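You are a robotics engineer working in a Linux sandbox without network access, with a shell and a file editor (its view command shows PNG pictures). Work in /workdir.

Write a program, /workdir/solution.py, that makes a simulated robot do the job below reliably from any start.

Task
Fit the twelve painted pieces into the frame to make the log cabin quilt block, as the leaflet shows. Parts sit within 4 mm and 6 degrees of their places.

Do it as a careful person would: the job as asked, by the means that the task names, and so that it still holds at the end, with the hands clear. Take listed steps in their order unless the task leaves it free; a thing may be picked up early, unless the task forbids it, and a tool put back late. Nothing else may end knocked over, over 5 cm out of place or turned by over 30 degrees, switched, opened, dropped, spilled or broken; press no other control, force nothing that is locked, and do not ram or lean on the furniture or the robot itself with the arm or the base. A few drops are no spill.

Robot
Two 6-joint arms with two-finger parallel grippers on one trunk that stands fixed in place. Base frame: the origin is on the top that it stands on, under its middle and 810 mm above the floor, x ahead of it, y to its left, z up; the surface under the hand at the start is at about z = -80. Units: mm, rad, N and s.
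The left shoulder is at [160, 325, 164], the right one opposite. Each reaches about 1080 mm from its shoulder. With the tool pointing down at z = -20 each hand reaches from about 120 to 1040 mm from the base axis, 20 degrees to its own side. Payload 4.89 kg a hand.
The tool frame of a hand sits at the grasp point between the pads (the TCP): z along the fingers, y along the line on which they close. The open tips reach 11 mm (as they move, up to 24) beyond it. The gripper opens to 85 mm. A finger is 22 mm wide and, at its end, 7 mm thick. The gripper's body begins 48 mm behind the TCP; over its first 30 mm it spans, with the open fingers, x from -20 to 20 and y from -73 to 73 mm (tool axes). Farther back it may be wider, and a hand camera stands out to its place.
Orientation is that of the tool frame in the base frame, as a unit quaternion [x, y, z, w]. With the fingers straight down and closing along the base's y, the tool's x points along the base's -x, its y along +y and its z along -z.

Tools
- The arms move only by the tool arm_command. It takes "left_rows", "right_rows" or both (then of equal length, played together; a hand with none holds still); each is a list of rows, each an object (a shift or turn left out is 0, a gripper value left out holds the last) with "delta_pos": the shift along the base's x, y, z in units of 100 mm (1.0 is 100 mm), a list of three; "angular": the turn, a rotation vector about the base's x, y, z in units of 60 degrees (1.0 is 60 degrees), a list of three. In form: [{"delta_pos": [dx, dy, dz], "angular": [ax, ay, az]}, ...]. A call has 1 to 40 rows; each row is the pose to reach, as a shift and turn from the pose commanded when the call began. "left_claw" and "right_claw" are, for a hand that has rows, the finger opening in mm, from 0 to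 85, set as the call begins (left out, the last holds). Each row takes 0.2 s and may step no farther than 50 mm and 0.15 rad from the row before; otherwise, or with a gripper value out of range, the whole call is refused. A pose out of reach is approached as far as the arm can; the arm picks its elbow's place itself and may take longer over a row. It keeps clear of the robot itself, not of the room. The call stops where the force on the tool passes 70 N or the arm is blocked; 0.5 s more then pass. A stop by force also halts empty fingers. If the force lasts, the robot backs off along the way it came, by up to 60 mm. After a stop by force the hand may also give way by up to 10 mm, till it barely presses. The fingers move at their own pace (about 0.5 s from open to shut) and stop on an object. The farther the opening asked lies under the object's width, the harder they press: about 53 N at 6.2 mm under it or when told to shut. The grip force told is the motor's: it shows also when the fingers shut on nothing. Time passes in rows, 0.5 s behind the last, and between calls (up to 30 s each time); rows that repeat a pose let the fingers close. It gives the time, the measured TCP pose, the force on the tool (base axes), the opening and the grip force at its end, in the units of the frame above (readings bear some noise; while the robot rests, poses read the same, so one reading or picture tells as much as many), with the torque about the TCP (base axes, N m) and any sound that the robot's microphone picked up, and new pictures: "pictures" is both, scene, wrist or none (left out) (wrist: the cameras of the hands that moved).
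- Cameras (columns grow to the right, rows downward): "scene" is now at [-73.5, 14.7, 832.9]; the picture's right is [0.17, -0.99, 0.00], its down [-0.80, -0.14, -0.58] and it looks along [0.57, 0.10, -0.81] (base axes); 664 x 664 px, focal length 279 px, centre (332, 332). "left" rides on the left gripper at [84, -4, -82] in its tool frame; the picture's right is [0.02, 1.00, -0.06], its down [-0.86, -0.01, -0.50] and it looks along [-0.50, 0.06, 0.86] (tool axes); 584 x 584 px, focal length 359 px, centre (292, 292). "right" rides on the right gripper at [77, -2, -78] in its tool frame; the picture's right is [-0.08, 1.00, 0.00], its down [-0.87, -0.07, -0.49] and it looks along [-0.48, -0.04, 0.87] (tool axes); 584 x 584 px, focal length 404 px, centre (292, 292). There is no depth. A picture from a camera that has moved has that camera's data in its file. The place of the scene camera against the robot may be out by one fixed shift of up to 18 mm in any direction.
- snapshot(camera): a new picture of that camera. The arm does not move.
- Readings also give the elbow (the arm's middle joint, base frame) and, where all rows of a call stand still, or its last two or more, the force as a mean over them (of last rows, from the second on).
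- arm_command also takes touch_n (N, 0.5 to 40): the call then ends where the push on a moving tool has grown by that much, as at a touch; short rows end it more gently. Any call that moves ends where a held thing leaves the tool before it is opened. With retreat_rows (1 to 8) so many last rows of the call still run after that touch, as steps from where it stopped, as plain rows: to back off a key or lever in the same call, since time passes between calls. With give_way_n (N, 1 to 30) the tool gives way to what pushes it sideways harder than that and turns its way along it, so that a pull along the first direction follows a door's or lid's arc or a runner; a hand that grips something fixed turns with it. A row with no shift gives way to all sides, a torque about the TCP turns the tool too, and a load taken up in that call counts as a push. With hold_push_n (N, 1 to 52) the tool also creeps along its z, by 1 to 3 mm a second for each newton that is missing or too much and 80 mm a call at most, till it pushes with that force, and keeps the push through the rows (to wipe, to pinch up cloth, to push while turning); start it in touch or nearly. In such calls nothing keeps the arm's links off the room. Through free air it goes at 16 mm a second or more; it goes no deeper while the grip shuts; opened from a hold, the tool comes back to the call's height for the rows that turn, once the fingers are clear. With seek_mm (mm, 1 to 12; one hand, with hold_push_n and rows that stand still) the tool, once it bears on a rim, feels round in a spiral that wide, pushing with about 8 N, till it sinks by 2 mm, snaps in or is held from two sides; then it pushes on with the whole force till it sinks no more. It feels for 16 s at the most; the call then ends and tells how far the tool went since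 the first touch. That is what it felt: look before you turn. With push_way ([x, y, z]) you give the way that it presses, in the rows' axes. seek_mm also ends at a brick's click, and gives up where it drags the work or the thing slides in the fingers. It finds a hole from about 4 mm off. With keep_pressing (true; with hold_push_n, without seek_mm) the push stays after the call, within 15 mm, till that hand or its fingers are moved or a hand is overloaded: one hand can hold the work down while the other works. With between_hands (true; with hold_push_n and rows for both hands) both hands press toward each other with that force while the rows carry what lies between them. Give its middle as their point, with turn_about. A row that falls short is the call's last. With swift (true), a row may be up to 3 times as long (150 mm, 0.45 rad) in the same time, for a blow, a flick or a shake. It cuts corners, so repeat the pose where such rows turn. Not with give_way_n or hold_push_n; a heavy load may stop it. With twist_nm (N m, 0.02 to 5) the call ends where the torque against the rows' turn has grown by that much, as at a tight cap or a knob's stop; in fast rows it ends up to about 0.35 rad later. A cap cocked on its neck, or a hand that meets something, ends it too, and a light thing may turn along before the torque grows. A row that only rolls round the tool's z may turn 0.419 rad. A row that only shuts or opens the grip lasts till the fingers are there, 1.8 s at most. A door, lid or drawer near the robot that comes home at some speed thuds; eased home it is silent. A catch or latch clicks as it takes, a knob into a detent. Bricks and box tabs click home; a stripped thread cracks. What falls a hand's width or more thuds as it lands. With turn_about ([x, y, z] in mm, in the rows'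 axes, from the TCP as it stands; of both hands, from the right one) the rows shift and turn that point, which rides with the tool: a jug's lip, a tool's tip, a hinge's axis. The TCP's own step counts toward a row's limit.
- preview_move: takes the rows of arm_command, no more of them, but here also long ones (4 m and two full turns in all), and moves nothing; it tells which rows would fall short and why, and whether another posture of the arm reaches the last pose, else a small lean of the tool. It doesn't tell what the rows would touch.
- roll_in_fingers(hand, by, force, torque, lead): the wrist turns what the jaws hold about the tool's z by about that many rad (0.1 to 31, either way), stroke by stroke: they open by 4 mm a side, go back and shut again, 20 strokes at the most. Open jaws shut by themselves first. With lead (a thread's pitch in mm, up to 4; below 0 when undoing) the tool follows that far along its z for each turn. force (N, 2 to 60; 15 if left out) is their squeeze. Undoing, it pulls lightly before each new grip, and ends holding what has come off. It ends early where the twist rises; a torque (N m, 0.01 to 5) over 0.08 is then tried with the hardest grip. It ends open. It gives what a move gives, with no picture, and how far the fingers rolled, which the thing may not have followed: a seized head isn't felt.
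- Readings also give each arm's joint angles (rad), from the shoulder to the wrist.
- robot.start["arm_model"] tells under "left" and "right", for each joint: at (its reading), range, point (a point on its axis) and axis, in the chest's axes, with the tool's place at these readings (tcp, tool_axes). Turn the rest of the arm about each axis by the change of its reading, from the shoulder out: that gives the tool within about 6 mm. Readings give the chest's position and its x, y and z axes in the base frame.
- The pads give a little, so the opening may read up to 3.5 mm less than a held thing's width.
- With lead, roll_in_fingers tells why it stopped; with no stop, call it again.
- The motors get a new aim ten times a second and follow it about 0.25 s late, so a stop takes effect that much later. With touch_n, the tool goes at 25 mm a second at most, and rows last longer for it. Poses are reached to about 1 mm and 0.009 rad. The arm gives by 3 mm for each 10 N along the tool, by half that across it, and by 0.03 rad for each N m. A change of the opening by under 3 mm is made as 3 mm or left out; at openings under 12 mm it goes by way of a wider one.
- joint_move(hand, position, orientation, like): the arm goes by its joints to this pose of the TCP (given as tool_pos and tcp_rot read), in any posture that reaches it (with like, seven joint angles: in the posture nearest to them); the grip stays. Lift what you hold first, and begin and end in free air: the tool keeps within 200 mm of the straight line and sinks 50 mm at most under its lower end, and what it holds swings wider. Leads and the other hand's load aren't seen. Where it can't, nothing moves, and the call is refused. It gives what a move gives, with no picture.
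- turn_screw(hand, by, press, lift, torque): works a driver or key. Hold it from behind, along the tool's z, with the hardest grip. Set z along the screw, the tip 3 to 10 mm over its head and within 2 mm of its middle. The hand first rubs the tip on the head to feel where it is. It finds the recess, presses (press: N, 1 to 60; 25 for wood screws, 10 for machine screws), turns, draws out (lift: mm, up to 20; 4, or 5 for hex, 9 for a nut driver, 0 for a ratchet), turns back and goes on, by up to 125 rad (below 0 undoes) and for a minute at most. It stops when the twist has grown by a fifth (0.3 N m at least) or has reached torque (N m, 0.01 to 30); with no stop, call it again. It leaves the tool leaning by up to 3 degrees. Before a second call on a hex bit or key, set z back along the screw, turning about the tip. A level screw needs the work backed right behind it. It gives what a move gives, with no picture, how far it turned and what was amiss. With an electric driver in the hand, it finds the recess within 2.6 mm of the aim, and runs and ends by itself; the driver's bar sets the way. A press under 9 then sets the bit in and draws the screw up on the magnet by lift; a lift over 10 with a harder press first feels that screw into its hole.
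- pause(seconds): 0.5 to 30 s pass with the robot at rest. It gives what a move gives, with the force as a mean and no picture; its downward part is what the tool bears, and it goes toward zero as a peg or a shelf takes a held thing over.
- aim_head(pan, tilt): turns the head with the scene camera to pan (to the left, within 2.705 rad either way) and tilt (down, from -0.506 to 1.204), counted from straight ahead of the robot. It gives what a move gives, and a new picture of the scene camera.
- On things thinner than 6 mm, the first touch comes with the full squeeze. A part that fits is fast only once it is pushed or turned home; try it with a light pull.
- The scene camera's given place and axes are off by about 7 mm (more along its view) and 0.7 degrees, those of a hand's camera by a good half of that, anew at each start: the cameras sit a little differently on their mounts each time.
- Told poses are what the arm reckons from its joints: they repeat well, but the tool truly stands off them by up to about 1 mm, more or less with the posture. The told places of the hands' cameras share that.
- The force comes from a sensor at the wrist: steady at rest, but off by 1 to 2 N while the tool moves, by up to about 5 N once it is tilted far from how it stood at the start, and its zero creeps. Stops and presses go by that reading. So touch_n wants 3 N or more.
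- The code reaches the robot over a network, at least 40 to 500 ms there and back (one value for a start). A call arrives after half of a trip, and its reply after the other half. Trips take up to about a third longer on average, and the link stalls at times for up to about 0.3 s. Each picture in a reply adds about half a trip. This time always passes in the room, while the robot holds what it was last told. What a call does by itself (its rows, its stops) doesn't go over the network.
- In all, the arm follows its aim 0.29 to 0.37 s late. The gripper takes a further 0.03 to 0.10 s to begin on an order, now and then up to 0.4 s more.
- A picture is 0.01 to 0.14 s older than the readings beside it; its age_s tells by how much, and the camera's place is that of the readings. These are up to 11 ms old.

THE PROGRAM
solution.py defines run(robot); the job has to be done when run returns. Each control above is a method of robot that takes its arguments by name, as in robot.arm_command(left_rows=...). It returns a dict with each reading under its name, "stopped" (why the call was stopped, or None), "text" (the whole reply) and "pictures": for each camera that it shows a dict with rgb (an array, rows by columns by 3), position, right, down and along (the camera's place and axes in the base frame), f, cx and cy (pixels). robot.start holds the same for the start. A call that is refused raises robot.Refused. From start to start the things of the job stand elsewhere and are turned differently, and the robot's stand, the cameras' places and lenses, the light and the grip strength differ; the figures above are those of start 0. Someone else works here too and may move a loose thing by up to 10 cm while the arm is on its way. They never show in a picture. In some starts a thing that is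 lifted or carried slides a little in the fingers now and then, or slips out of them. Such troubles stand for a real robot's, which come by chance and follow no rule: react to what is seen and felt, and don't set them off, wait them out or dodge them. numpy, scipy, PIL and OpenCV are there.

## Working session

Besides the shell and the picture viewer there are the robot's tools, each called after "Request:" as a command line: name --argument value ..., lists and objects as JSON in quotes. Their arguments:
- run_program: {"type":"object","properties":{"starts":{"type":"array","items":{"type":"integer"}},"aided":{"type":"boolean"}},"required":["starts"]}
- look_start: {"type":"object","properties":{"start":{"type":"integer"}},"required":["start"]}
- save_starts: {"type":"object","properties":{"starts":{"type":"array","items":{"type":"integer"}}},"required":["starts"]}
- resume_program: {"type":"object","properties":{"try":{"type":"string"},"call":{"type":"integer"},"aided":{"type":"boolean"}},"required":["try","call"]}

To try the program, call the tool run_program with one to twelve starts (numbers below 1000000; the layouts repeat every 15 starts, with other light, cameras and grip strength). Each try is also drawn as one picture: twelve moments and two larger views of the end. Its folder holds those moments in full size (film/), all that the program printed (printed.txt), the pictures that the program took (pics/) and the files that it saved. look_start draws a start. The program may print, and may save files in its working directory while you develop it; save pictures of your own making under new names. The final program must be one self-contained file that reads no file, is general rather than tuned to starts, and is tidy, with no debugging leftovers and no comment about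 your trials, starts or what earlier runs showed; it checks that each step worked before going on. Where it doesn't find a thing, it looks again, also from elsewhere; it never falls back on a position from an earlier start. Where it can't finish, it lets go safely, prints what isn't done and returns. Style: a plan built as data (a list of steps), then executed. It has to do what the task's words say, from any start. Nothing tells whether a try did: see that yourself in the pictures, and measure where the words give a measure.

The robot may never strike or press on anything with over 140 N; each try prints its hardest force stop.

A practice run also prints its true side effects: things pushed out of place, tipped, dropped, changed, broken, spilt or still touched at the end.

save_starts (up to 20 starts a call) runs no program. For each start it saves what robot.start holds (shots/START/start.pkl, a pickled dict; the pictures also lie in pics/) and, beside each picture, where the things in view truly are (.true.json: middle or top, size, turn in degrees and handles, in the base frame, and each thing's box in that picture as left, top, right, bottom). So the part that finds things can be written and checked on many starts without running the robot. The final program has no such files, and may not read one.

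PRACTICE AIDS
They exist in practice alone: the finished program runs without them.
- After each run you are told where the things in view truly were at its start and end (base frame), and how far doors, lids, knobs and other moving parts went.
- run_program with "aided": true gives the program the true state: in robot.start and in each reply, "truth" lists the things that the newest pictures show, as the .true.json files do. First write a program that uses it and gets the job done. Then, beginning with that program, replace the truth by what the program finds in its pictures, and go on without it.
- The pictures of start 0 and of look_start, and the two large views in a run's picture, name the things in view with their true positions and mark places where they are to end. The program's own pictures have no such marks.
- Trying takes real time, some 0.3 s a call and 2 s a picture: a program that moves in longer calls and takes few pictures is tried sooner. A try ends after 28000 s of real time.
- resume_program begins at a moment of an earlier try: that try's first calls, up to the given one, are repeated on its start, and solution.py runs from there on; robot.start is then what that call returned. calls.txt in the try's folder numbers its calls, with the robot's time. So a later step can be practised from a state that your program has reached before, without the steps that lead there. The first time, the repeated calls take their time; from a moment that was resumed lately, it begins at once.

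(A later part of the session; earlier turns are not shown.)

Request:
run_program --starts '[16,17,18,19,20,22,23,24,25,26,27,28]' --aided true

```text
start 16: the program ran to its end; ended at 59 s after 21 calls; force stops 0; side effects: none; picture: runs/009_start16/film.png
truly, at the start (base frame, mm): painted square middle [502.0, 268.0, -70.0], turned -83.0 degrees; painted strip middle [692.0, 238.0, -70.0], turned 120.0 degrees; painted strip middle [1071.0, 528.0, -70.0], turned 45.0 degrees; painted strip middle [603.0, 183.0, -70.0], turned -119.0 degrees; painted strip middle [865.0, 582.0, -70.0], turned 92.0 degrees; painted strip middle [608.0, 553.0, -70.0], turned 63.0 degrees; painted strip middle [514.0, 450.0, -70.0], turned -13.0 degrees; painted strip middle [1003.0, 557.0, -70.0], turned -156.0 degrees; painted strip middle [832.0, 755.0, -70.0], turned 37.0 degrees; painted strip middle [533.0, 372.0, -70.0], turned -139.0 degrees; painted strip middle [607.0, 311.0, -70.0], turned -140.0 degrees; painted strip middle [967.0, 667.0, -70.0], turned 77.0 degrees; block frame middle [757.0, 466.0, -61.0], turned -139.0 degrees
truly, at the end (base frame, mm): painted square middle [502.0, 268.0, -70.0], turned -83.0 degrees; painted strip middle [692.0, 238.0, -70.0], turned 120.0 degrees; painted strip middle [1071.0, 528.0, -70.0], turned 45.0 degrees; painted strip middle [603.0, 183.0, -70.0], turned -119.0 degrees; painted strip middle [865.0, 582.0, -70.0], turned 92.0 degrees; painted strip middle [514.0, 450.0, -70.0], turned -13.0 degrees; painted strip middle [1003.0, 557.0, -70.0], turned -156.0 degrees; painted strip middle [533.0, 372.0, -70.0], turned -139.0 degrees; painted strip middle [607.0, 311.0, -70.0], turned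 -140.0 degrees; painted strip middle [967.0, 667.0, -70.0], turned 77.0 degrees; block frame middle [757.0, 466.0, -61.0], turned -139.0 degrees; block leaflet middle [991.0, 223.0, 61.0], turned -146.0 degrees; raindrop guide middle [1213.0, 768.0, -65.0], turned 33.0 degrees
[4] [749.   475.   -62.01] 0.9450000000000001
[7] [array([749., 475., -45.]), array([748., 481., -45.]), array([753., 474., -45.])]
[7] [750.84 477.74 -62.78] [0.19 4.65 4.72 0.01 0.   0.  ]
[7] [752.31 475.82 -65.26] 0.9742 40.68 [-0.07  1.37  0.34  0.78  3.81  0.2 ] 0.94
[11] [752.46 475.92 -68.51] 0.986 41.27 [-0.4   1.16 -0.84  2.74  6.11 -9.28] 0.95
[14] [751.32 475.73 -68.29] 0.9861 41.29 [-0.53  0.28 -1.19  2.59  7.02 -9.45] 0.82
[16] False [752.4 476.1 -24.1] [0.1, 0.1, 1.1]
[16] [751.32 475.73 -65.54] 0.9855 41.32 [-0.67  1.53 -3.58  2.91  7.13 -9.68] 0.83
cpu 2

start 17: the program ran to its end; ended at 60 s after 21 calls; force stops 0; side effects: none; picture: runs/009_start17/film.png
truly, at the start (base frame, mm): painted square middle [709.0, -387.0, -68.0], turned -25.0 degrees; painted strip middle [382.0, -383.0, -68.0], turned 140.0 degrees; painted strip middle [939.0, -332.0, -68.0], turned 132.0 degrees; painted strip middle [403.0, -206.0, -68.0], turned -163.0 degrees; painted strip middle [841.0, -81.0, -68.0], turned -18.0 degrees; painted strip middle [1034.0, -372.0, -68.0], turned -115.0 degrees; painted strip middle [428.0, -81.0, -68.0], turned 32.0 degrees; painted strip middle [888.0, -265.0, -68.0], turned -175.0 degrees; painted strip middle [1044.0, -69.0, -68.0], turned -1.0 degrees; painted strip middle [389.0, -148.0, -68.0], turned -178.0 degrees; painted strip middle [486.0, -337.0, -68.0], turned 72.0 degrees; painted strip middle [978.0,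 -178.0, -68.0], turned 168.0 degrees; block leaflet middle [603.0, -559.0, 57.0], turned -167.0 degrees; block frame middle [667.0, -231.0, -59.0], turned -178.0 degrees
truly, at the end (base frame, mm): painted strip middle [939.0, -332.0, -68.0], turned 132.0 degrees; painted strip middle [403.0, -206.0, -68.0], turned -163.0 degrees; painted strip middle [841.0, -81.0, -68.0], turned -18.0 degrees; painted strip middle [1034.0, -372.0, -68.0], turned -115.0 degrees; painted strip middle [428.0, -81.0, -68.0], turned 32.0 degrees; painted strip middle [888.0, -265.0, -68.0], turned -175.0 degrees; painted strip middle [1044.0, -69.0, -68.0], turned -1.0 degrees; painted strip middle [389.0, -148.0, -68.0], turned -178.0 degrees; painted strip middle [486.0, -337.0, -68.0], turned 72.0 degrees; painted strip middle [978.0, -178.0, -68.0], turned 168.0 degrees; block frame middle [667.0, -231.0, -59.0], turned -178.0 degrees; knob spacer middle [1128.0, -130.0, -73.0], turned 2.0 degrees; knob spacer middle [1183.0, -128.0, -73.0], turned 2.0 degrees; hoop weight middle [1181.0, -73.0, -71.0], turned 2.0 degrees; hoop knob middle [1211.0, -187.0, -66.0], turned 2.0 degrees; raindrop guide middle [1210.0, -283.0, -64.0], turned -6.0 degrees
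[4] [ 666.  -214.   -63.9] 1.0500000000000003
[7] [array([ 666., -214.,  -45.]), array([ 667., -214.,  -45.]), array([ 665., -215.,  -45.])]
[7] [ 666.14 -214.55  -61.86] [-2.01  0.45  1.43 -0.    0.   -0.  ]
[7] [ 666.09 -217.57  -66.02] 1.0642 2.36 [-2.76 -2.39 -4.07 -4.78  5.7  -1.49] 0.97
[11] [ 666.22 -217.58  -66.74] 1.0685 2.12 [-3.92 -3.3  -4.92 -6.99  8.16  3.42] 0.96
[14] [ 666.05 -217.32  -67.07] 1.069 2.16 [-3.88 -3.28 -4.63 -6.49  8.43  3.07] 0.92
[16] False [ 666.2 -217.1  -21.1] [-0.4, 0.0, 0.5]
[16] [ 666.08 -217.38  -64.04] 1.069 2.17 [-3.67 -2.08 -7.44 -6.76  8.34  3.13] 0.92
cpu 2

start 18: the program ran to its end; ended at 57 s after 21 calls; force stops 0; side effects: none; picture: runs/009_start18/film.png
truly, at the start (base frame, mm): painted square middle [603.0, -252.0, -66.0], turned 87.0 degrees; painted strip middle [543.0, -401.0, -66.0], turned -164.0 degrees; painted strip middle [902.0, -192.0, -66.0], turned -112.0 degrees; painted strip middle [526.0, -253.0, -66.0], turned 178.0 degrees; painted strip middle [969.0, -284.0, -66.0], turned 167.0 degrees; painted strip middle [966.0, -449.0, -66.0], turned -55.0 degrees; painted strip middle [538.0, -117.0, -66.0], turned -12.0 degrees; painted strip middle [1019.0, -352.0, -66.0], turned 174.0 degrees; painted strip middle [846.0, -95.0, -66.0], turned 11.0 degrees; painted strip middle [454.0, -209.0, -66.0], turned 4.0 degrees; painted strip middle [553.0, -329.0, -66.0], turned -151.0 degrees; painted strip middle [1025.0, -177.0, -66.0], turned 153.0 degrees; block leaflet middle [675.0, -580.0, 61.0], turned -169.0 degrees; block frame middle [749.0, -267.0, -58.0], turned -179.0 degrees
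truly, at the end (base frame, mm): painted square middle [603.0, -252.0, -66.0], turned 87.0 degrees; painted strip middle [543.0, -401.0, -66.0], turned -164.0 degrees; painted strip middle [902.0, -192.0, -66.0], turned -112.0 degrees; painted strip middle [526.0, -253.0, -66.0], turned 178.0 degrees; painted strip middle [969.0, -284.0, -66.0], turned 167.0 degrees; painted strip middle [966.0, -449.0, -66.0], turned -55.0 degrees; painted strip middle [538.0, -117.0, -66.0], turned -12.0 degrees; painted strip middle [1019.0, -352.0, -66.0], turned 174.0 degrees; painted strip middle [846.0, -95.0, -66.0], turned 11.0 degrees; painted strip middle [454.0, -209.0, -66.0], turned 4.0 degrees; painted strip middle [553.0, -329.0, -66.0], turned -151.0 degrees; painted strip middle [1025.0, -177.0, -66.0], turned 153.0 degrees; block frame middle [749.0, -267.0, -58.0], turned -179.0 degrees; knob spacer middle [1213.0, -177.0, -69.0], turned 1.0 degrees; knob spacer middle [1268.0, -176.0, -69.0], turned 1.0 degrees; hoop weight middle [1267.0, -121.0, -68.0], turned 1.0 degrees
[4] [ 746.   -254.    -62.01] 0.9450000000000001
[7] [array([ 746., -254.,  -45.]), array([ 748., -251.,  -45.]), array([ 750., -257.,  -45.])]
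[7] [ 748.88 -253.81  -64.99] [ 1.33  2.83  1.06  0.   -0.   -0.  ]
[7] [ 748.4  -255.34  -60.94] 0.9302 0.98 [ 0.75  1.44  1.78 -2.11 -3.34 -0.87] 0.92
[11] [ 748.43 -255.31  -63.15] 0.9345 0.91 [ 0.62  0.1   2.13 -3.7  -3.09  0.6 ] 0.92
[14] [ 748.48 -254.84  -64.05] 0.9364 0.91 [ 0.1   0.73  2.53 -1.77 -1.49  0.73] 0.93
[16] False [ 748.2 -255.   -22.1] [0.2, -0.3, 0.1]
[16] [ 748.47 -254.84  -62.65] 0.9362 0.91 [ 0.08  1.28  1.33 -2.   -1.63  0.57] 0.95
cpu 2

start 19: the program ran to its end; ended at 61 s after 21 calls; force stops 0; side effects: none; picture: runs/009_start19/film.png
truly, at the start (base frame, mm): painted square middle [578.0, -357.0, -65.0], turned 25.0 degrees; painted strip middle [441.0, -390.0, -65.0], turned -148.0 degrees; painted strip middle [899.0, -176.0, -65.0], turned 93.0 degrees; painted strip middle [687.0, -123.0, -65.0], turned 22.0 degrees; painted strip middle [1053.0, -189.0, -65.0], turned 173.0 degrees; painted strip middle [977.0, -346.0, -65.0], turned -3.0 degrees; painted strip middle [448.0, -131.0, -65.0], turned -5.0 degrees; painted strip middle [983.0, -399.0, -65.0], turned 163.0 degrees; painted strip middle [878.0, -290.0, -65.0], turned -105.0 degrees; painted strip middle [493.0, -231.0, -65.0], turned -148.0 degrees; painted strip middle [363.0, -300.0, -65.0], turned -80.0 degrees; painted strip middle [1005.0, -267.0, -65.0], turned -174.0 degrees; block leaflet middle [801.0, -588.0, 70.0], turned -170.0 degrees
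truly, at the end (base frame, mm): painted square middle [578.0, -357.0, -65.0], turned 25.0 degrees; painted strip middle [899.0, -176.0, -65.0], turned 93.0 degrees; painted strip middle [687.0, -123.0, -65.0], turned 22.0 degrees; painted strip middle [1053.0, -189.0, -65.0], turned 173.0 degrees; painted strip middle [977.0, -346.0, -65.0], turned -3.0 degrees; painted strip middle [448.0, -131.0, -65.0], turned -5.0 degrees; painted strip middle [983.0, -399.0, -65.0], turned 163.0 degrees; painted strip middle [878.0, -290.0, -65.0], turned -105.0 degrees; painted strip middle [493.0, -231.0, -65.0], turned -148.0 degrees; painted strip middle [363.0, -300.0, -65.0], turned -80.0 degrees; painted strip middle [1005.0, -267.0, -65.0], turned -174.0 degrees; block frame middle [735.0, -295.0, -56.0], turned 177.0 degrees; knob spacer middle [1203.0, -236.0, -68.0], turned -3.0 degrees; block leaflet middle [801.0, -588.0, 70.0], turned -170.0 degrees; knob spacer middle [1258.0, -238.0, -68.0], turned -3.0 degrees; hoop knob middle [1280.0, -299.0, -60.0], turned -3.0 degrees
[4] [ 734.   -277.    -63.09] 1.0050000000000001
[7] [array([ 734., -277.,  -45.]), array([ 740., -278.,  -45.]), array([ 733., -287.,  -45.])]
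[7] [ 736.38 -281.73  -61.02] [-2.98  7.1   9.67  0.01 -0.   -0.  ]
[7] [ 736.08 -283.52  -58.72] 0.991 87.28 [-2.87  2.74  4.94 -1.37 -2.64 -1.21] 0.96
[11] [ 736.12 -283.46  -57.7 ] 0.9866 87.21 [-2.84  2.9   5.61 -1.41 -2.82 -0.32] 0.95
[14] [ 735.85 -283.18  -59.16] 0.9872 87.21 [-3.07  2.63  6.88 -0.32 -1.81 -0.58] 0.91
[16] False [ 735.9 -282.9  -19.1] [0.2, -0.3, 0.4]
[16] [ 735.91 -283.2   -60.58] 0.9879 87.21 [-2.89  2.04  8.26 -0.53 -2.37 -0.53] 0.91
cpu 2

start 20: the program ran to its end; ended at 63 s after 21 calls; force stops 0; side effects: none; picture: runs/009_start20/film.png
truly, at the start (base frame, mm): painted square middle [618.0, -107.0, -66.0], turned 114.0 degrees; painted strip middle [598.0, -178.0, -66.0], turned -21.0 degrees; painted strip middle [707.0, -85.0, -66.0], turned -132.0 degrees; painted strip middle [420.0, -198.0, -66.0], turned 171.0 degrees; painted strip middle [964.0, -343.0, -66.0], turned 37.0 degrees; painted strip middle [848.0, -454.0, -66.0], turned 178.0 degrees; painted strip middle [491.0, -322.0, -66.0], turned -171.0 degrees; painted strip middle [967.0, -409.0, -66.0], turned 178.0 degrees; painted strip middle [1020.0, -218.0, -66.0], turned -140.0 degrees; painted strip middle [463.0, -124.0, -66.0], turned 18.0 degrees; painted strip middle [578.0, -260.0, -66.0], turned -172.0 degrees; painted strip middle [939.0, -179.0, -64.0], turned -89.0 degrees; block leaflet middle [674.0, -592.0, 50.0], turned 178.0 degrees; block frame middle [782.0, -276.0, -58.0], turned 175.0 degrees
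truly, at the end (base frame, mm): painted square middle [618.0, -107.0, -66.0], turned 114.0 degrees; painted strip middle [598.0, -178.0, -66.0], turned -21.0 degrees; painted strip middle [707.0, -85.0, -66.0], turned -132.0 degrees; painted strip middle [420.0, -198.0, -66.0], turned 171.0 degrees; painted strip middle [964.0, -343.0, -66.0], turned 37.0 degrees; painted strip middle [848.0, -454.0, -66.0], turned 178.0 degrees; painted strip middle [491.0, -322.0, -66.0], turned -171.0 degrees; painted strip middle [967.0, -409.0, -66.0], turned 178.0 degrees; painted strip middle [1020.0, -218.0, -66.0], turned -140.0 degrees; painted strip middle [463.0, -124.0, -66.0], turned 18.0 degrees; painted strip middle [578.0, -260.0, -66.0], turned -172.0 degrees; painted strip middle [939.0, -179.0, -64.0], turned -89.0 degrees; block frame middle [782.0, -276.0, -58.0], turned 175.0 degrees; knob spacer middle [1252.0, -232.0, -71.0], turned -5.0 degrees; knob spacer middle [1307.0, -237.0, -71.0], turned -5.0 degrees; hoop weight middle [1312.0, -182.0, -69.0], turned -5.0 degrees
[4] [ 783.   -252.    -63.63] 1.0350000000000001
[7] [array([ 783., -252.,  -45.]), array([ 792., -258.,  -45.]), array([ 775., -261.,  -45.])]
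[7] [ 783.78 -259.62  -64.33] [-10.01   0.64  -0.25   0.     0.    -0.  ]
[7] [ 783.33 -261.55  -66.69] 1.0456 85.14 [-7.34 -0.48 -2.03  1.63 -2.22 -1.88] 0.87
[11] [ 783.4  -261.55  -65.68] 1.056 85.11 [-7.51  0.38 -6.67  1.99 -1.9  -1.98] 0.88
[14] [ 783.34 -261.52  -65.35] 1.0561 85.14 [-7.56  0.86 -6.96  2.79 -1.72 -2.13] 0.89
[16] False [ 783.3 -261.6  -18.8] [-0.4, 0.0, 1.2]
[16] [ 783.36 -261.52  -61.51] 1.0563 85.15 [ -7.49   2.49 -10.4    2.69  -1.7   -2.08] 0.89
cpu 2

start 22: the program ran to its end; ended at 60 s after 21 calls; force stops 0; side effects: none; picture: runs/009_start22/film.png
truly, at the start (base frame, mm): painted square middle [760.0, -115.0, -65.0], turned -48.0 degrees; painted strip middle [466.0, -273.0, -65.0], turned 146.0 degrees; painted strip middle [943.0, -326.0, -65.0], turned 33.0 degrees; painted strip middle [486.0, -400.0, -65.0], turned -55.0 degrees; painted strip middle [921.0, -223.0, -65.0], turned -90.0 degrees; painted strip middle [980.0, -574.0, -65.0], turned 21.0 degrees; painted strip middle [541.0, -119.0, -65.0], turned 19.0 degrees; painted strip middle [984.0, -392.0, -65.0], turned 179.0 degrees; painted strip middle [1013.0, -178.0, -65.0], turned -178.0 degrees; painted strip middle [595.0, -237.0, -65.0], turned 122.0 degrees; painted strip middle [553.0, -330.0, -65.0], turned -180.0 degrees; painted strip middle [1086.0, -313.0, -65.0], turned 154.0 degrees; block leaflet middle [681.0, -613.0, 49.0], turned 164.0 degrees; block frame middle [784.0, -296.0, -56.0], turned 178.0 degrees
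truly, at the end (base frame, mm): painted square middle [760.0, -115.0, -65.0], turned -48.0 degrees; painted strip middle [466.0, -273.0, -65.0], turned 146.0 degrees; painted strip middle [943.0, -326.0, -65.0], turned 33.0 degrees; painted strip middle [921.0, -223.0, -65.0], turned -90.0 degrees; painted strip middle [980.0, -574.0, -65.0], turned 21.0 degrees; painted strip middle [541.0, -119.0, -65.0], turned 19.0 degrees; painted strip middle [984.0, -392.0, -65.0], turned 179.0 degrees; painted strip middle [1013.0, -178.0, -65.0], turned -178.0 degrees; painted strip middle [595.0, -237.0, -65.0], turned 122.0 degrees; painted strip middle [553.0, -330.0, -65.0], turned -180.0 degrees; painted strip middle [1086.0, -313.0, -65.0], turned 154.0 degrees; block frame middle [784.0, -296.0, -56.0], turned 178.0 degrees; knob spacer middle [1252.0, -228.0, -69.0], turned -2.0 degrees; knob spacer middle [1307.0, -230.0, -69.0], turned -2.0 degrees; hoop weight middle [1309.0, -175.0, -68.0], turned -2.0 degrees; hoop knob middle [1330.0, -291.0, -61.0], turned -2.0 degrees
[4] [ 783.   -278.    -63.36] 1.02
[7] [array([ 783., -278.,  -45.]), array([ 787., -276.,  -45.]), array([ 784., -285.,  -45.])]
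[7] [ 785.7  -280.09  -64.11] [-2.99  5.66  4.68  0.01  0.   -0.  ]
[7] [ 785.39 -282.43  -59.86] 1.0174 88.32 [-2.03  2.71  3.98 -2.42 -0.02 -2.43] 0.86
[11] [ 785.24 -282.51  -60.94] 1.022 88.08 [-0.55  2.47  3.52 -2.1  -4.22  0.29] 0.87
[14] [ 785.12 -282.17  -61.18] 1.0221 88.09 [-0.49  2.72  3.48 -1.18 -3.81  0.05] 0.91
[16] False [ 785.5 -281.8  -19.5] [0.0, 0.2, 0.7]
[16] [ 785.13 -282.16  -61.61] 1.023 88.07 [-0.46  2.57  3.72 -1.11 -4.04  0.23] 0.94
cpu 2

start 23: the program ran to its end; ended at 62 s after 21 calls; force stops 0; side effects: none; picture: runs/009_start23/film.png
truly, at the start (base frame, mm): painted square middle [605.0, -273.0, -67.0], turned 23.0 degrees; painted strip middle [569.0, -515.0, -67.0], turned -33.0 degrees; painted strip middle [906.0, -193.0, -67.0], turned -161.0 degrees; painted strip middle [389.0, -344.0, -67.0], turned -94.0 degrees; painted strip middle [935.0, -569.0, -67.0], turned -57.0 degrees; painted strip middle [1067.0, -285.0, -67.0], turned 4.0 degrees; painted strip middle [743.0, -182.0, -67.0], turned 154.0 degrees; painted strip middle [976.0, -473.0, -67.0], turned 175.0 degrees; painted strip middle [972.0, -234.0, -67.0], turned 100.0 degrees; painted strip middle [542.0, -202.0, -67.0], turned -160.0 degrees; painted strip middle [548.0, -400.0, -67.0], turned -173.0 degrees; painted strip middle [1051.0, -364.0, -67.0], turned 177.0 degrees; block leaflet middle [646.0, -673.0, 54.0], turned -176.0 degrees
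truly, at the end (base frame, mm): painted square middle [605.0, -273.0, -67.0], turned 23.0 degrees; painted strip middle [906.0, -193.0, -67.0], turned -161.0 degrees; painted strip middle [389.0, -344.0, -67.0], turned -94.0 degrees; painted strip middle [935.0, -569.0, -67.0], turned -57.0 degrees; painted strip middle [1067.0, -285.0, -67.0], turned 4.0 degrees; painted strip middle [743.0, -182.0, -67.0], turned 154.0 degrees; painted strip middle [976.0, -473.0, -67.0], turned 175.0 degrees; painted strip middle [972.0, -234.0, -67.0], turned 100.0 degrees; painted strip middle [542.0, -202.0, -67.0], turned -160.0 degrees; painted strip middle [548.0, -400.0, -67.0], turned -173.0 degrees; painted strip middle [1051.0, -364.0, -67.0], turned 177.0 degrees; block frame middle [773.0, -363.0, -59.0], turned 178.0 degrees; knob spacer middle [1240.0, -294.0, -71.0], turned -2.0 degrees; knob spacer middle [1295.0, -295.0, -71.0], turned -2.0 degrees; hoop weight middle [1297.0, -241.0, -69.0], turned -2.0 degrees; hoop knob middle [1319.0, -356.0, -63.0], turned -2.0 degrees
[4] [ 772.   -347.    -62.28] 0.9600000000000001
[7] [array([ 772., -347.,  -45.]), array([ 774., -346.,  -45.]), array([ 772., -352.,  -45.])]
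[7] [ 773.22 -348.54  -66.4 ] [-0.91  4.31  2.36  0.01 -0.   -0.  ]
[7] [ 773.31 -350.72  -63.48] 0.9764 88.51 [-1.13  0.76  0.38 -0.63  0.92 -1.1 ] 0.91
[11] [ 773.29 -350.75  -64.86] 0.9855 88.37 [-0.55 -0.06 -1.97 -1.97 -0.77  0.57] 0.92
[14] [ 773.46 -350.65  -65.4 ] 0.9862 88.37 [-1.07  0.39 -1.61 -0.73  0.38  1.47] 0.95
[16] False [ 773.8 -350.1  -22.1] [-0.5, 0.1, 0.9]
[16] [ 773.45 -350.65  -63.53] 0.9848 88.36 [-1.02  1.14 -3.   -0.91  0.29  1.51] 0.96
cpu 2

start 24: the program ran to its end; ended at 70 s after 21 calls; force stops 0; side effects: none; picture: runs/009_start24/film.png
truly, at the start (base frame, mm): painted square middle [794.0, -184.0, -59.0], turned -83.0 degrees; painted strip middle [557.0, -374.0, -61.0], turned 119.0 degrees; painted strip middle [696.0, -147.0, -61.0], turned 10.0 degrees; painted strip middle [567.0, -268.0, -61.0], turned 144.0 degrees; painted strip middle [911.0, -392.0, -61.0], turned 174.0 degrees; painted strip middle [731.0, -484.0, -61.0], turned 173.0 degrees; painted strip middle [559.0, -176.0, -61.0], turned -31.0 degrees; painted strip middle [995.0, -468.0, -61.0], turned -165.0 degrees; painted strip middle [1011.0, -238.0, -61.0], turned -59.0 degrees; painted strip middle [403.0, -252.0, -61.0], turned 85.0 degrees; painted strip middle [424.0, -434.0, -61.0], turned 89.0 degrees; painted strip middle [1034.0, -342.0, -61.0], turned -179.0 degrees; block leaflet middle [732.0, -641.0, 70.0], turned 174.0 degrees; block frame middle [739.0, -324.0, -53.0], turned 175.0 degrees
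truly, at the end (base frame, mm): painted square middle [794.0, -184.0, -59.0], turned -83.0 degrees; painted strip middle [557.0, -374.0, -61.0], turned 119.0 degrees; painted strip middle [696.0, -147.0, -61.0], turned 10.0 degrees; painted strip middle [567.0, -268.0, -61.0], turned 144.0 degrees; painted strip middle [911.0, -392.0, -61.0], turned 174.0 degrees; painted strip middle [731.0, -484.0, -61.0], turned 173.0 degrees; painted strip middle [559.0, -176.0, -61.0], turned -31.0 degrees; painted strip middle [995.0, -468.0, -61.0], turned -165.0 degrees; painted strip middle [1011.0, -238.0, -61.0], turned -59.0 degrees; painted strip middle [403.0, -252.0, -61.0], turned 85.0 degrees; painted strip middle [424.0, -434.0, -61.0], turned 89.0 degrees; painted strip middle [1034.0, -342.0, -61.0], turned -179.0 degrees; block frame middle [739.0, -324.0, -53.0], turned 175.0 degrees; knob spacer middle [1209.0, -279.0, -66.0], turned -5.0 degrees; knob spacer middle [1264.0, -283.0, -66.0], turned -5.0 degrees; hoop weight middle [1269.0, -229.0, -63.0], turned -5.0 degrees
[4] [ 740.   -311.    -63.63] 1.0350000000000001
[7] [array([ 740., -311.,  -45.]), array([ 739., -309.,  -45.]), array([ 741., -312.,  -45.])]
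[7] [ 740.15 -310.18  -70.09] [-0.06  1.69 -2.99  0.01  0.   -0.  ]
[7] [ 739.42 -312.18  -58.69] 1.0248 85.8 [-0.26  0.28  2.08 -3.43  3.12  1.18] 0.91
[11] [ 739.47 -312.19  -58.14] 1.0233 85.45 [-0.41 -0.07  1.89 -4.51  3.07  7.05] 0.89
[14] [ 739.64 -312.11  -57.89] 1.023 85.42 [-0.33  0.08  1.6  -4.61  2.88  7.  ] 0.88
[16] False [ 740.1 -312.5  -15.1] [-0.1, -0.1, 0.9]
[16] [ 739.63 -312.15  -57.22] 1.0233 85.41 [-0.32  0.26  0.94 -4.74  2.77  6.88] 0.88
cpu 2

start 25: the program ran to its end; ended at 59 s after 21 calls; force stops 0; side effects: none; picture: runs/009_start25/film.png
truly, at the start (base frame, mm): painted square middle [626.0, -52.0, -67.0], turned -140.0 degrees; painted strip middle [600.0, -403.0, -67.0], turned 144.0 degrees; painted strip middle [685.0, -65.0, -67.0], turned -171.0 degrees; painted strip middle [550.0, -102.0, -67.0], turned 172.0 degrees; painted strip middle [829.0, -71.0, -67.0], turned 72.0 degrees; painted strip middle [988.0, -254.0, -67.0], turned 25.0 degrees; painted strip middle [437.0, -239.0, -67.0], turned 25.0 degrees; painted strip middle [986.0, -382.0, -67.0], turned 167.0 degrees; painted strip middle [983.0, -128.0, -67.0], turned -162.0 degrees; painted strip middle [434.0, -140.0, -67.0], turned -149.0 degrees; painted strip middle [551.0, -220.0, -67.0], turned -90.0 degrees; painted strip middle [819.0, -391.0, -67.0], turned -169.0 degrees; block leaflet middle [736.0, -557.0, 59.0], turned 179.0 degrees; block frame middle [740.0, -232.0, -59.0], turned 179.0 degrees
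truly, at the end (base frame, mm): painted square middle [626.0, -52.0, -67.0], turned -140.0 degrees; painted strip middle [685.0, -65.0, -67.0], turned -171.0 degrees; painted strip middle [550.0, -102.0, -67.0], turned 172.0 degrees; painted strip middle [829.0, -71.0, -67.0], turned 72.0 degrees; painted strip middle [988.0, -254.0, -67.0], turned 25.0 degrees; painted strip middle [437.0, -239.0, -67.0], turned 25.0 degrees; painted strip middle [986.0, -382.0, -67.0], turned 167.0 degrees; painted strip middle [983.0, -128.0, -67.0], turned -162.0 degrees; painted strip middle [434.0, -140.0, -67.0], turned -149.0 degrees; painted strip middle [551.0, -220.0, -67.0], turned -90.0 degrees; painted strip middle [819.0, -391.0, -67.0], turned -169.0 degrees; block frame middle [740.0, -232.0, -59.0], turned 179.0 degrees; knob spacer middle [1206.0, -157.0, -71.0], turned -1.0 degrees; knob spacer middle [1261.0, -157.0, -71.0], turned -1.0 degrees; hoop weight middle [1262.0, -102.0, -68.0], turned -1.0 degrees; block leaflet middle [736.0, -557.0, 59.0], turned 179.0 degrees
[4] [ 738.   -221.    -61.47] 0.915
[7] [array([ 738., -221.,  -45.]), array([ 736., -215.,  -45.]), array([ 742., -222.,  -45.])]
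[7] [ 739.5  -218.02  -69.52] [-0.66  4.3   0.82  0.01  0.01  0.  ]
[7] [ 739.59 -219.31  -67.2 ] 0.9258 -1.08 [0.1  1.67 0.01 2.75 3.12 0.8 ] 0.91
[11] [ 739.6  -219.15  -64.64] 0.934 -0.78 [ 1.02  3.12 -5.26  2.23  2.29 -4.05] 0.94
[14] [ 739.61 -219.04  -64.41] 0.9341 -0.8 [ 0.57  3.57 -5.44  2.91  3.38 -3.45] 0.95
[16] False [ 739.8 -218.9  -23.3] [0.7, 0.2, 0.7]
[16] [ 739.61 -219.03  -63.81] 0.9337 -0.82 [ 0.63  3.83 -5.86  2.84  3.17 -3.35] 0.98
cpu 2

start 26: the program ran to its end; ended at 57 s after 21 calls; force stops 0; side effects: none; picture: runs/009_start26/film.png
truly, at the start (base frame, mm): painted square middle [704.0, -420.0, -62.0], turned -168.0 degrees; painted strip middle [498.0, -300.0, -62.0], turned -37.0 degrees; painted strip middle [752.0, -90.0, -62.0], turned 126.0 degrees; painted strip middle [555.0, -301.0, -62.0], turned -91.0 degrees; painted strip middle [1114.0, -293.0, -62.0], turned 42.0 degrees; painted strip middle [1052.0, -108.0, -62.0], turned -135.0 degrees; painted strip middle [485.0, -83.0, -62.0], turned -174.0 degrees; painted strip middle [940.0, -422.0, -62.0], turned 156.0 degrees; painted strip middle [915.0, -75.0, -62.0], turned 165.0 degrees; painted strip middle [486.0, -173.0, -62.0], turned 173.0 degrees; painted strip middle [432.0, -409.0, -62.0], turned 150.0 degrees; painted strip middle [1020.0, -222.0, -62.0], turned 179.0 degrees; block frame middle [753.0, -251.0, -53.0], turned 178.0 degrees; block leaflet middle [824.0, -579.0, 62.0], turned 176.0 degrees
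truly, at the end (base frame, mm): painted square middle [704.0, -420.0, -62.0], turned -168.0 degrees; painted strip middle [498.0, -300.0, -62.0], turned -37.0 degrees; painted strip middle [752.0, -90.0, -62.0], turned 126.0 degrees; painted strip middle [555.0, -301.0, -62.0], turned -91.0 degrees; painted strip middle [1114.0, -293.0, -62.0], turned 42.0 degrees; painted strip middle [1052.0, -108.0, -62.0], turned -135.0 degrees; painted strip middle [485.0, -83.0, -62.0], turned -174.0 degrees; painted strip middle [940.0, -422.0, -62.0], turned 156.0 degrees; painted strip middle [915.0, -75.0, -62.0], turned 165.0 degrees; painted strip middle [486.0, -173.0, -62.0], turned 173.0 degrees; painted strip middle [1020.0, -222.0, -62.0], turned 179.0 degrees; block frame middle [753.0, -251.0, -53.0], turned 178.0 degrees; knob spacer middle [1220.0, -181.0, -65.0], turned -2.0 degrees; block leaflet middle [824.0, -579.0, 62.0], turned 176.0 degrees; knob spacer middle [1275.0, -182.0, -65.0], turned -2.0 degrees; hoop weight middle [1276.0, -127.0, -64.0], turned -2.0 degrees
[4] [ 757.   -235.    -63.63] 1.0350000000000001
[7] [array([ 757., -235.,  -45.]), array([ 753., -238.,  -45.]), array([ 752., -234.,  -45.])]
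[7] [ 752.87 -235.47  -61.88] [-1.46  2.06  3.19  0.01  0.    0.  ]
[7] [ 753.05 -238.05  -55.3 ] 1.0167 87.92 [ 0.58  0.23  3.69  1.73 -0.48 -1.55] 0.89
[11] [ 753.02 -238.14  -56.61] 1.0265 88.37 [  1.27  -0.19   1.55   1.13  -1.19 -10.75] 0.88
[14] [ 753.   -237.65  -57.07] 1.0271 88.42 [  1.24   0.41   1.66   2.97  -0.62 -11.01] 0.9
[16] False [ 752.8 -237.3  -15.1] [0.0, 0.7, 1.0]
[16] [ 753.   -237.64  -57.3 ] 1.0279 88.43 [  1.28   0.31   1.74   2.9   -0.83 -11.13] 0.92
cpu 2

start 27: the program ran to its end; ended at 59 s after 21 calls; force stops 0; side effects: none; picture: runs/009_start27/film.png
truly, at the start (base frame, mm): painted square middle [589.0, -407.0, -63.0], turned -25.0 degrees; painted strip middle [516.0, -485.0, -63.0], turned 178.0 degrees; painted strip middle [862.0, -182.0, -63.0], turned -170.0 degrees; painted strip middle [618.0, -304.0, -61.0], turned 92.0 degrees; painted strip middle [787.0, -184.0, -63.0], turned 70.0 degrees; painted strip middle [1050.0, -478.0, -63.0], turned -80.0 degrees; painted strip middle [541.0, -204.0, -63.0], turned -172.0 degrees; painted strip middle [945.0, -497.0, -63.0], turned -153.0 degrees; painted strip middle [933.0, -265.0, -63.0], turned -110.0 degrees; painted strip middle [509.0, -271.0, -63.0], turned 174.0 degrees; painted strip middle [399.0, -382.0, -63.0], turned 125.0 degrees; painted strip middle [1073.0, -266.0, -63.0], turned 166.0 degrees; block leaflet middle [637.0, -650.0, 53.0], turned 177.0 degrees; block frame middle [746.0, -357.0, -54.0], turned 176.0 degrees
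truly, at the end (base frame, mm): painted strip middle [862.0, -182.0, -63.0], turned -170.0 degrees; painted strip middle [618.0, -304.0, -61.0], turned 92.0 degrees; painted strip middle [787.0, -184.0, -63.0], turned 70.0 degrees; painted strip middle [1050.0, -478.0, -63.0], turned -80.0 degrees; painted strip middle [541.0, -204.0, -63.0], turned -172.0 degrees; painted strip middle [945.0, -497.0, -63.0], turned -153.0 degrees; painted strip middle [933.0, -265.0, -63.0], turned -110.0 degrees; painted strip middle [509.0, -271.0, -63.0], turned 174.0 degrees; painted strip middle [399.0, -382.0, -63.0], turned 125.0 degrees; painted strip middle [1073.0, -266.0, -63.0], turned 166.0 degrees; block frame middle [746.0, -357.0, -54.0], turned 176.0 degrees; knob spacer middle [1216.0, -307.0, -67.0], turned -4.0 degrees; knob spacer middle [1271.0, -311.0, -67.0], turned -4.0 degrees; hoop weight middle [1275.0, -256.0, -65.0], turned -4.0 degrees; hoop knob middle [1292.0, -372.0, -61.0], turned -4.0 degrees; raindrop guide middle [1281.0, -468.0, -59.0], turned -12.0 degrees
[4] [ 751.   -341.    -64.44] 1.08
[7] [array([ 751., -341.,  -45.]), array([ 747., -342.,  -45.]), array([ 748., -339.,  -45.])]
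[7] [ 747.85 -340.22  -64.88] [-1.01  0.98  0.52  0.01  0.   -0.  ]
[7] [ 747.85 -343.36  -53.02] 1.029 86.23 [ 1.9   1.39  5.38  0.83 -1.42 -2.01] 0.94
[11] [ 747.76 -343.35  -53.55] 1.0348 86.04 [ 2.62  1.25  4.05  0.83 -3.84  0.39] 0.93
[14] [ 747.67 -343.29  -53.88] 1.0351 86.05 [ 2.84  1.27  4.29  1.25 -4.2   0.21] 0.94
[16] False [ 748.  -343.6  -16. ] [0.6, -0.2, 0.9]
[16] [ 747.66 -343.28  -58.34] 1.0353 86.05 [ 2.96 -0.76  8.2   1.27 -4.28  0.3 ] 0.96
cpu 2

start 28: the program ran to its end; ended at 63 s after 21 calls; force stops 0; side effects: none; picture: runs/009_start28/film.png
truly, at the start (base frame, mm): painted square middle [459.0, -250.0, -66.0], turned 147.0 degrees; painted strip middle [667.0, -408.0, -66.0], turned 88.0 degrees; painted strip middle [664.0, -78.0, -66.0], turned 61.0 degrees; painted strip middle [329.0, -90.0, -66.0], turned -11.0 degrees; painted strip middle [895.0, -428.0, -66.0], turned 166.0 degrees; painted strip middle [793.0, -325.0, -66.0], turned 178.0 degrees; painted strip middle [422.0, -117.0, -66.0], turned -116.0 degrees; painted strip middle [776.0, -389.0, -66.0], turned 177.0 degrees; painted strip middle [830.0, -99.0, -66.0], turned 18.0 degrees; painted strip middle [300.0, -166.0, -66.0], turned 172.0 degrees; painted strip middle [375.0, -370.0, -66.0], turned -169.0 degrees; painted strip middle [845.0, -206.0, -66.0], turned -180.0 degrees; block leaflet middle [533.0, -552.0, 67.0], turned 180.0 degrees; block frame middle [617.0, -238.0, -58.0], turned 179.0 degrees
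truly, at the end (base frame, mm): painted square middle [459.0, -250.0, -66.0], turned 147.0 degrees; painted strip middle [667.0, -408.0, -66.0], turned 88.0 degrees; painted strip middle [664.0, -78.0, -66.0], turned 61.0 degrees; painted strip middle [329.0, -90.0, -66.0], turned -11.0 degrees; painted strip middle [895.0, -428.0, -66.0], turned 166.0 degrees; painted strip middle [793.0, -325.0, -66.0], turned 178.0 degrees; painted strip middle [422.0, -117.0, -66.0], turned -116.0 degrees; painted strip middle [776.0, -389.0, -66.0], turned 177.0 degrees; painted strip middle [830.0, -99.0, -66.0], turned 18.0 degrees; painted strip middle [300.0, -166.0, -66.0], turned 172.0 degrees; painted strip middle [845.0, -206.0, -66.0], turned -180.0 degrees; block frame middle [617.0, -238.0, -58.0], turned 179.0 degrees; knob spacer middle [1084.0, -167.0, -70.0], turned -1.0 degrees; knob spacer middle [1139.0, -169.0, -70.0], turned -1.0 degrees; hoop weight middle [1140.0, -114.0, -68.0], turned -1.0 degrees; hoop knob middle [1162.0, -230.0, -62.0], turned -1.0 degrees
[4] [ 616.   -225.    -62.82] 0.9900000000000001
[7] [array([ 616., -225.,  -45.]), array([ 618., -221.,  -45.]), array([ 616., -227.,  -45.])]
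[7] [ 617.73 -224.15  -64.39] [-6.46  1.6   0.06 -0.    0.01  0.  ]
[7] [ 616.95 -225.77  -65.21] 0.9779 88.91 [-2.39  2.51  0.74  5.46  2.78 -0.06] 0.92
[11] [ 617.   -225.68  -65.6 ] 0.9813 88.6 [-2.98  2.33 -0.05  5.07  3.56  6.44] 0.94
[14] [ 616.95 -225.5   -66.06] 0.9817 88.57 [-3.15  3.19  0.08  7.48  4.15  6.43] 0.94
[16] False [ 616.9 -225.9  -20.3] [-0.1, 0.1, 0.5]
[16] [ 616.96 -225.5   -61.67] 0.9818 88.57 [-3.02  4.92 -3.94  7.38  4.01  6.35] 0.96
cpu 2
```

Request:
run_program --starts '[29]' --aided true

```text
start 29: the program ran to its end; ended at 60 s after 21 calls; force stops 0; side effects: none; picture: runs/010_start29/film.png
truly, at the start (base frame, mm): painted square middle [482.0, 463.0, -70.0], turned 17.0 degrees; painted strip middle [694.0, 230.0, -70.0], turned -67.0 degrees; painted strip middle [802.0, 710.0, -70.0], turned -151.0 degrees; painted strip middle [567.0, 216.0, -70.0], turned -149.0 degrees; painted strip middle [967.0, 674.0, -70.0], turned 40.0 degrees; painted strip middle [889.0, 589.0, -70.0], turned -132.0 degrees; painted strip middle [559.0, 542.0, -70.0], turned -95.0 degrees; painted strip middle [1008.0, 553.0, -70.0], turned -126.0 degrees; painted strip middle [880.0, 685.0, -70.0], turned 46.0 degrees; painted strip middle [416.0, 332.0, -70.0], turned -143.0 degrees; painted strip middle [577.0, 384.0, -70.0], turned -44.0 degrees; painted strip middle [890.0, 406.0, -70.0], turned 52.0 degrees; block frame middle [750.0, 486.0, -62.0], turned -136.0 degrees
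truly, at the end (base frame, mm): painted strip middle [694.0, 230.0, -70.0], turned -67.0 degrees; painted strip middle [567.0, 216.0, -70.0], turned -149.0 degrees; painted strip middle [967.0, 674.0, -70.0], turned 40.0 degrees; painted strip middle [889.0, 589.0, -70.0], turned -132.0 degrees; painted strip middle [1008.0, 553.0, -70.0], turned -126.0 degrees; painted strip middle [880.0, 685.0, -70.0], turned 46.0 degrees; painted strip middle [416.0, 332.0, -70.0], turned -143.0 degrees; painted strip middle [577.0, 384.0, -70.0], turned -44.0 degrees; painted strip middle [890.0, 406.0, -70.0], turned 52.0 degrees; block leaflet middle [1028.0, 287.0, 64.0], turned -132.0 degrees; block frame middle [750.0, 486.0, -62.0], turned -136.0 degrees; raindrop guide middle [1190.0, 809.0, -67.0], turned 36.0 degrees
[4] [739.   496.   -63.36] 1.02
[7] [array([739., 496., -45.]), array([736., 498., -45.]), array([741., 496., -45.])]
[7] [738.5  497.28 -59.01] [ 3.19  3.91  6.4   0.01 -0.    0.  ]
[7] [740.33 495.64 -58.05] 1.0008 43.93 [1.67 3.29 5.   4.32 2.01 0.36] 0.96
[11] [740.4  495.81 -60.33] 1.0081 43.8 [0.85 2.76 4.41 4.87 3.65 2.78] 0.95
[14] [740.42 495.82 -61.41] 1.009 43.79 [0.81 3.42 5.44 7.23 3.7  3.05] 0.97
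[16] False [740.3 495.7 -24. ] [0.0, 0.4, 0.5]
[16] [740.41 495.83 -65.86] 1.009 43.8 [0.85 1.69 9.54 7.21 3.71 3.  ] 0.97
cpu 2
```

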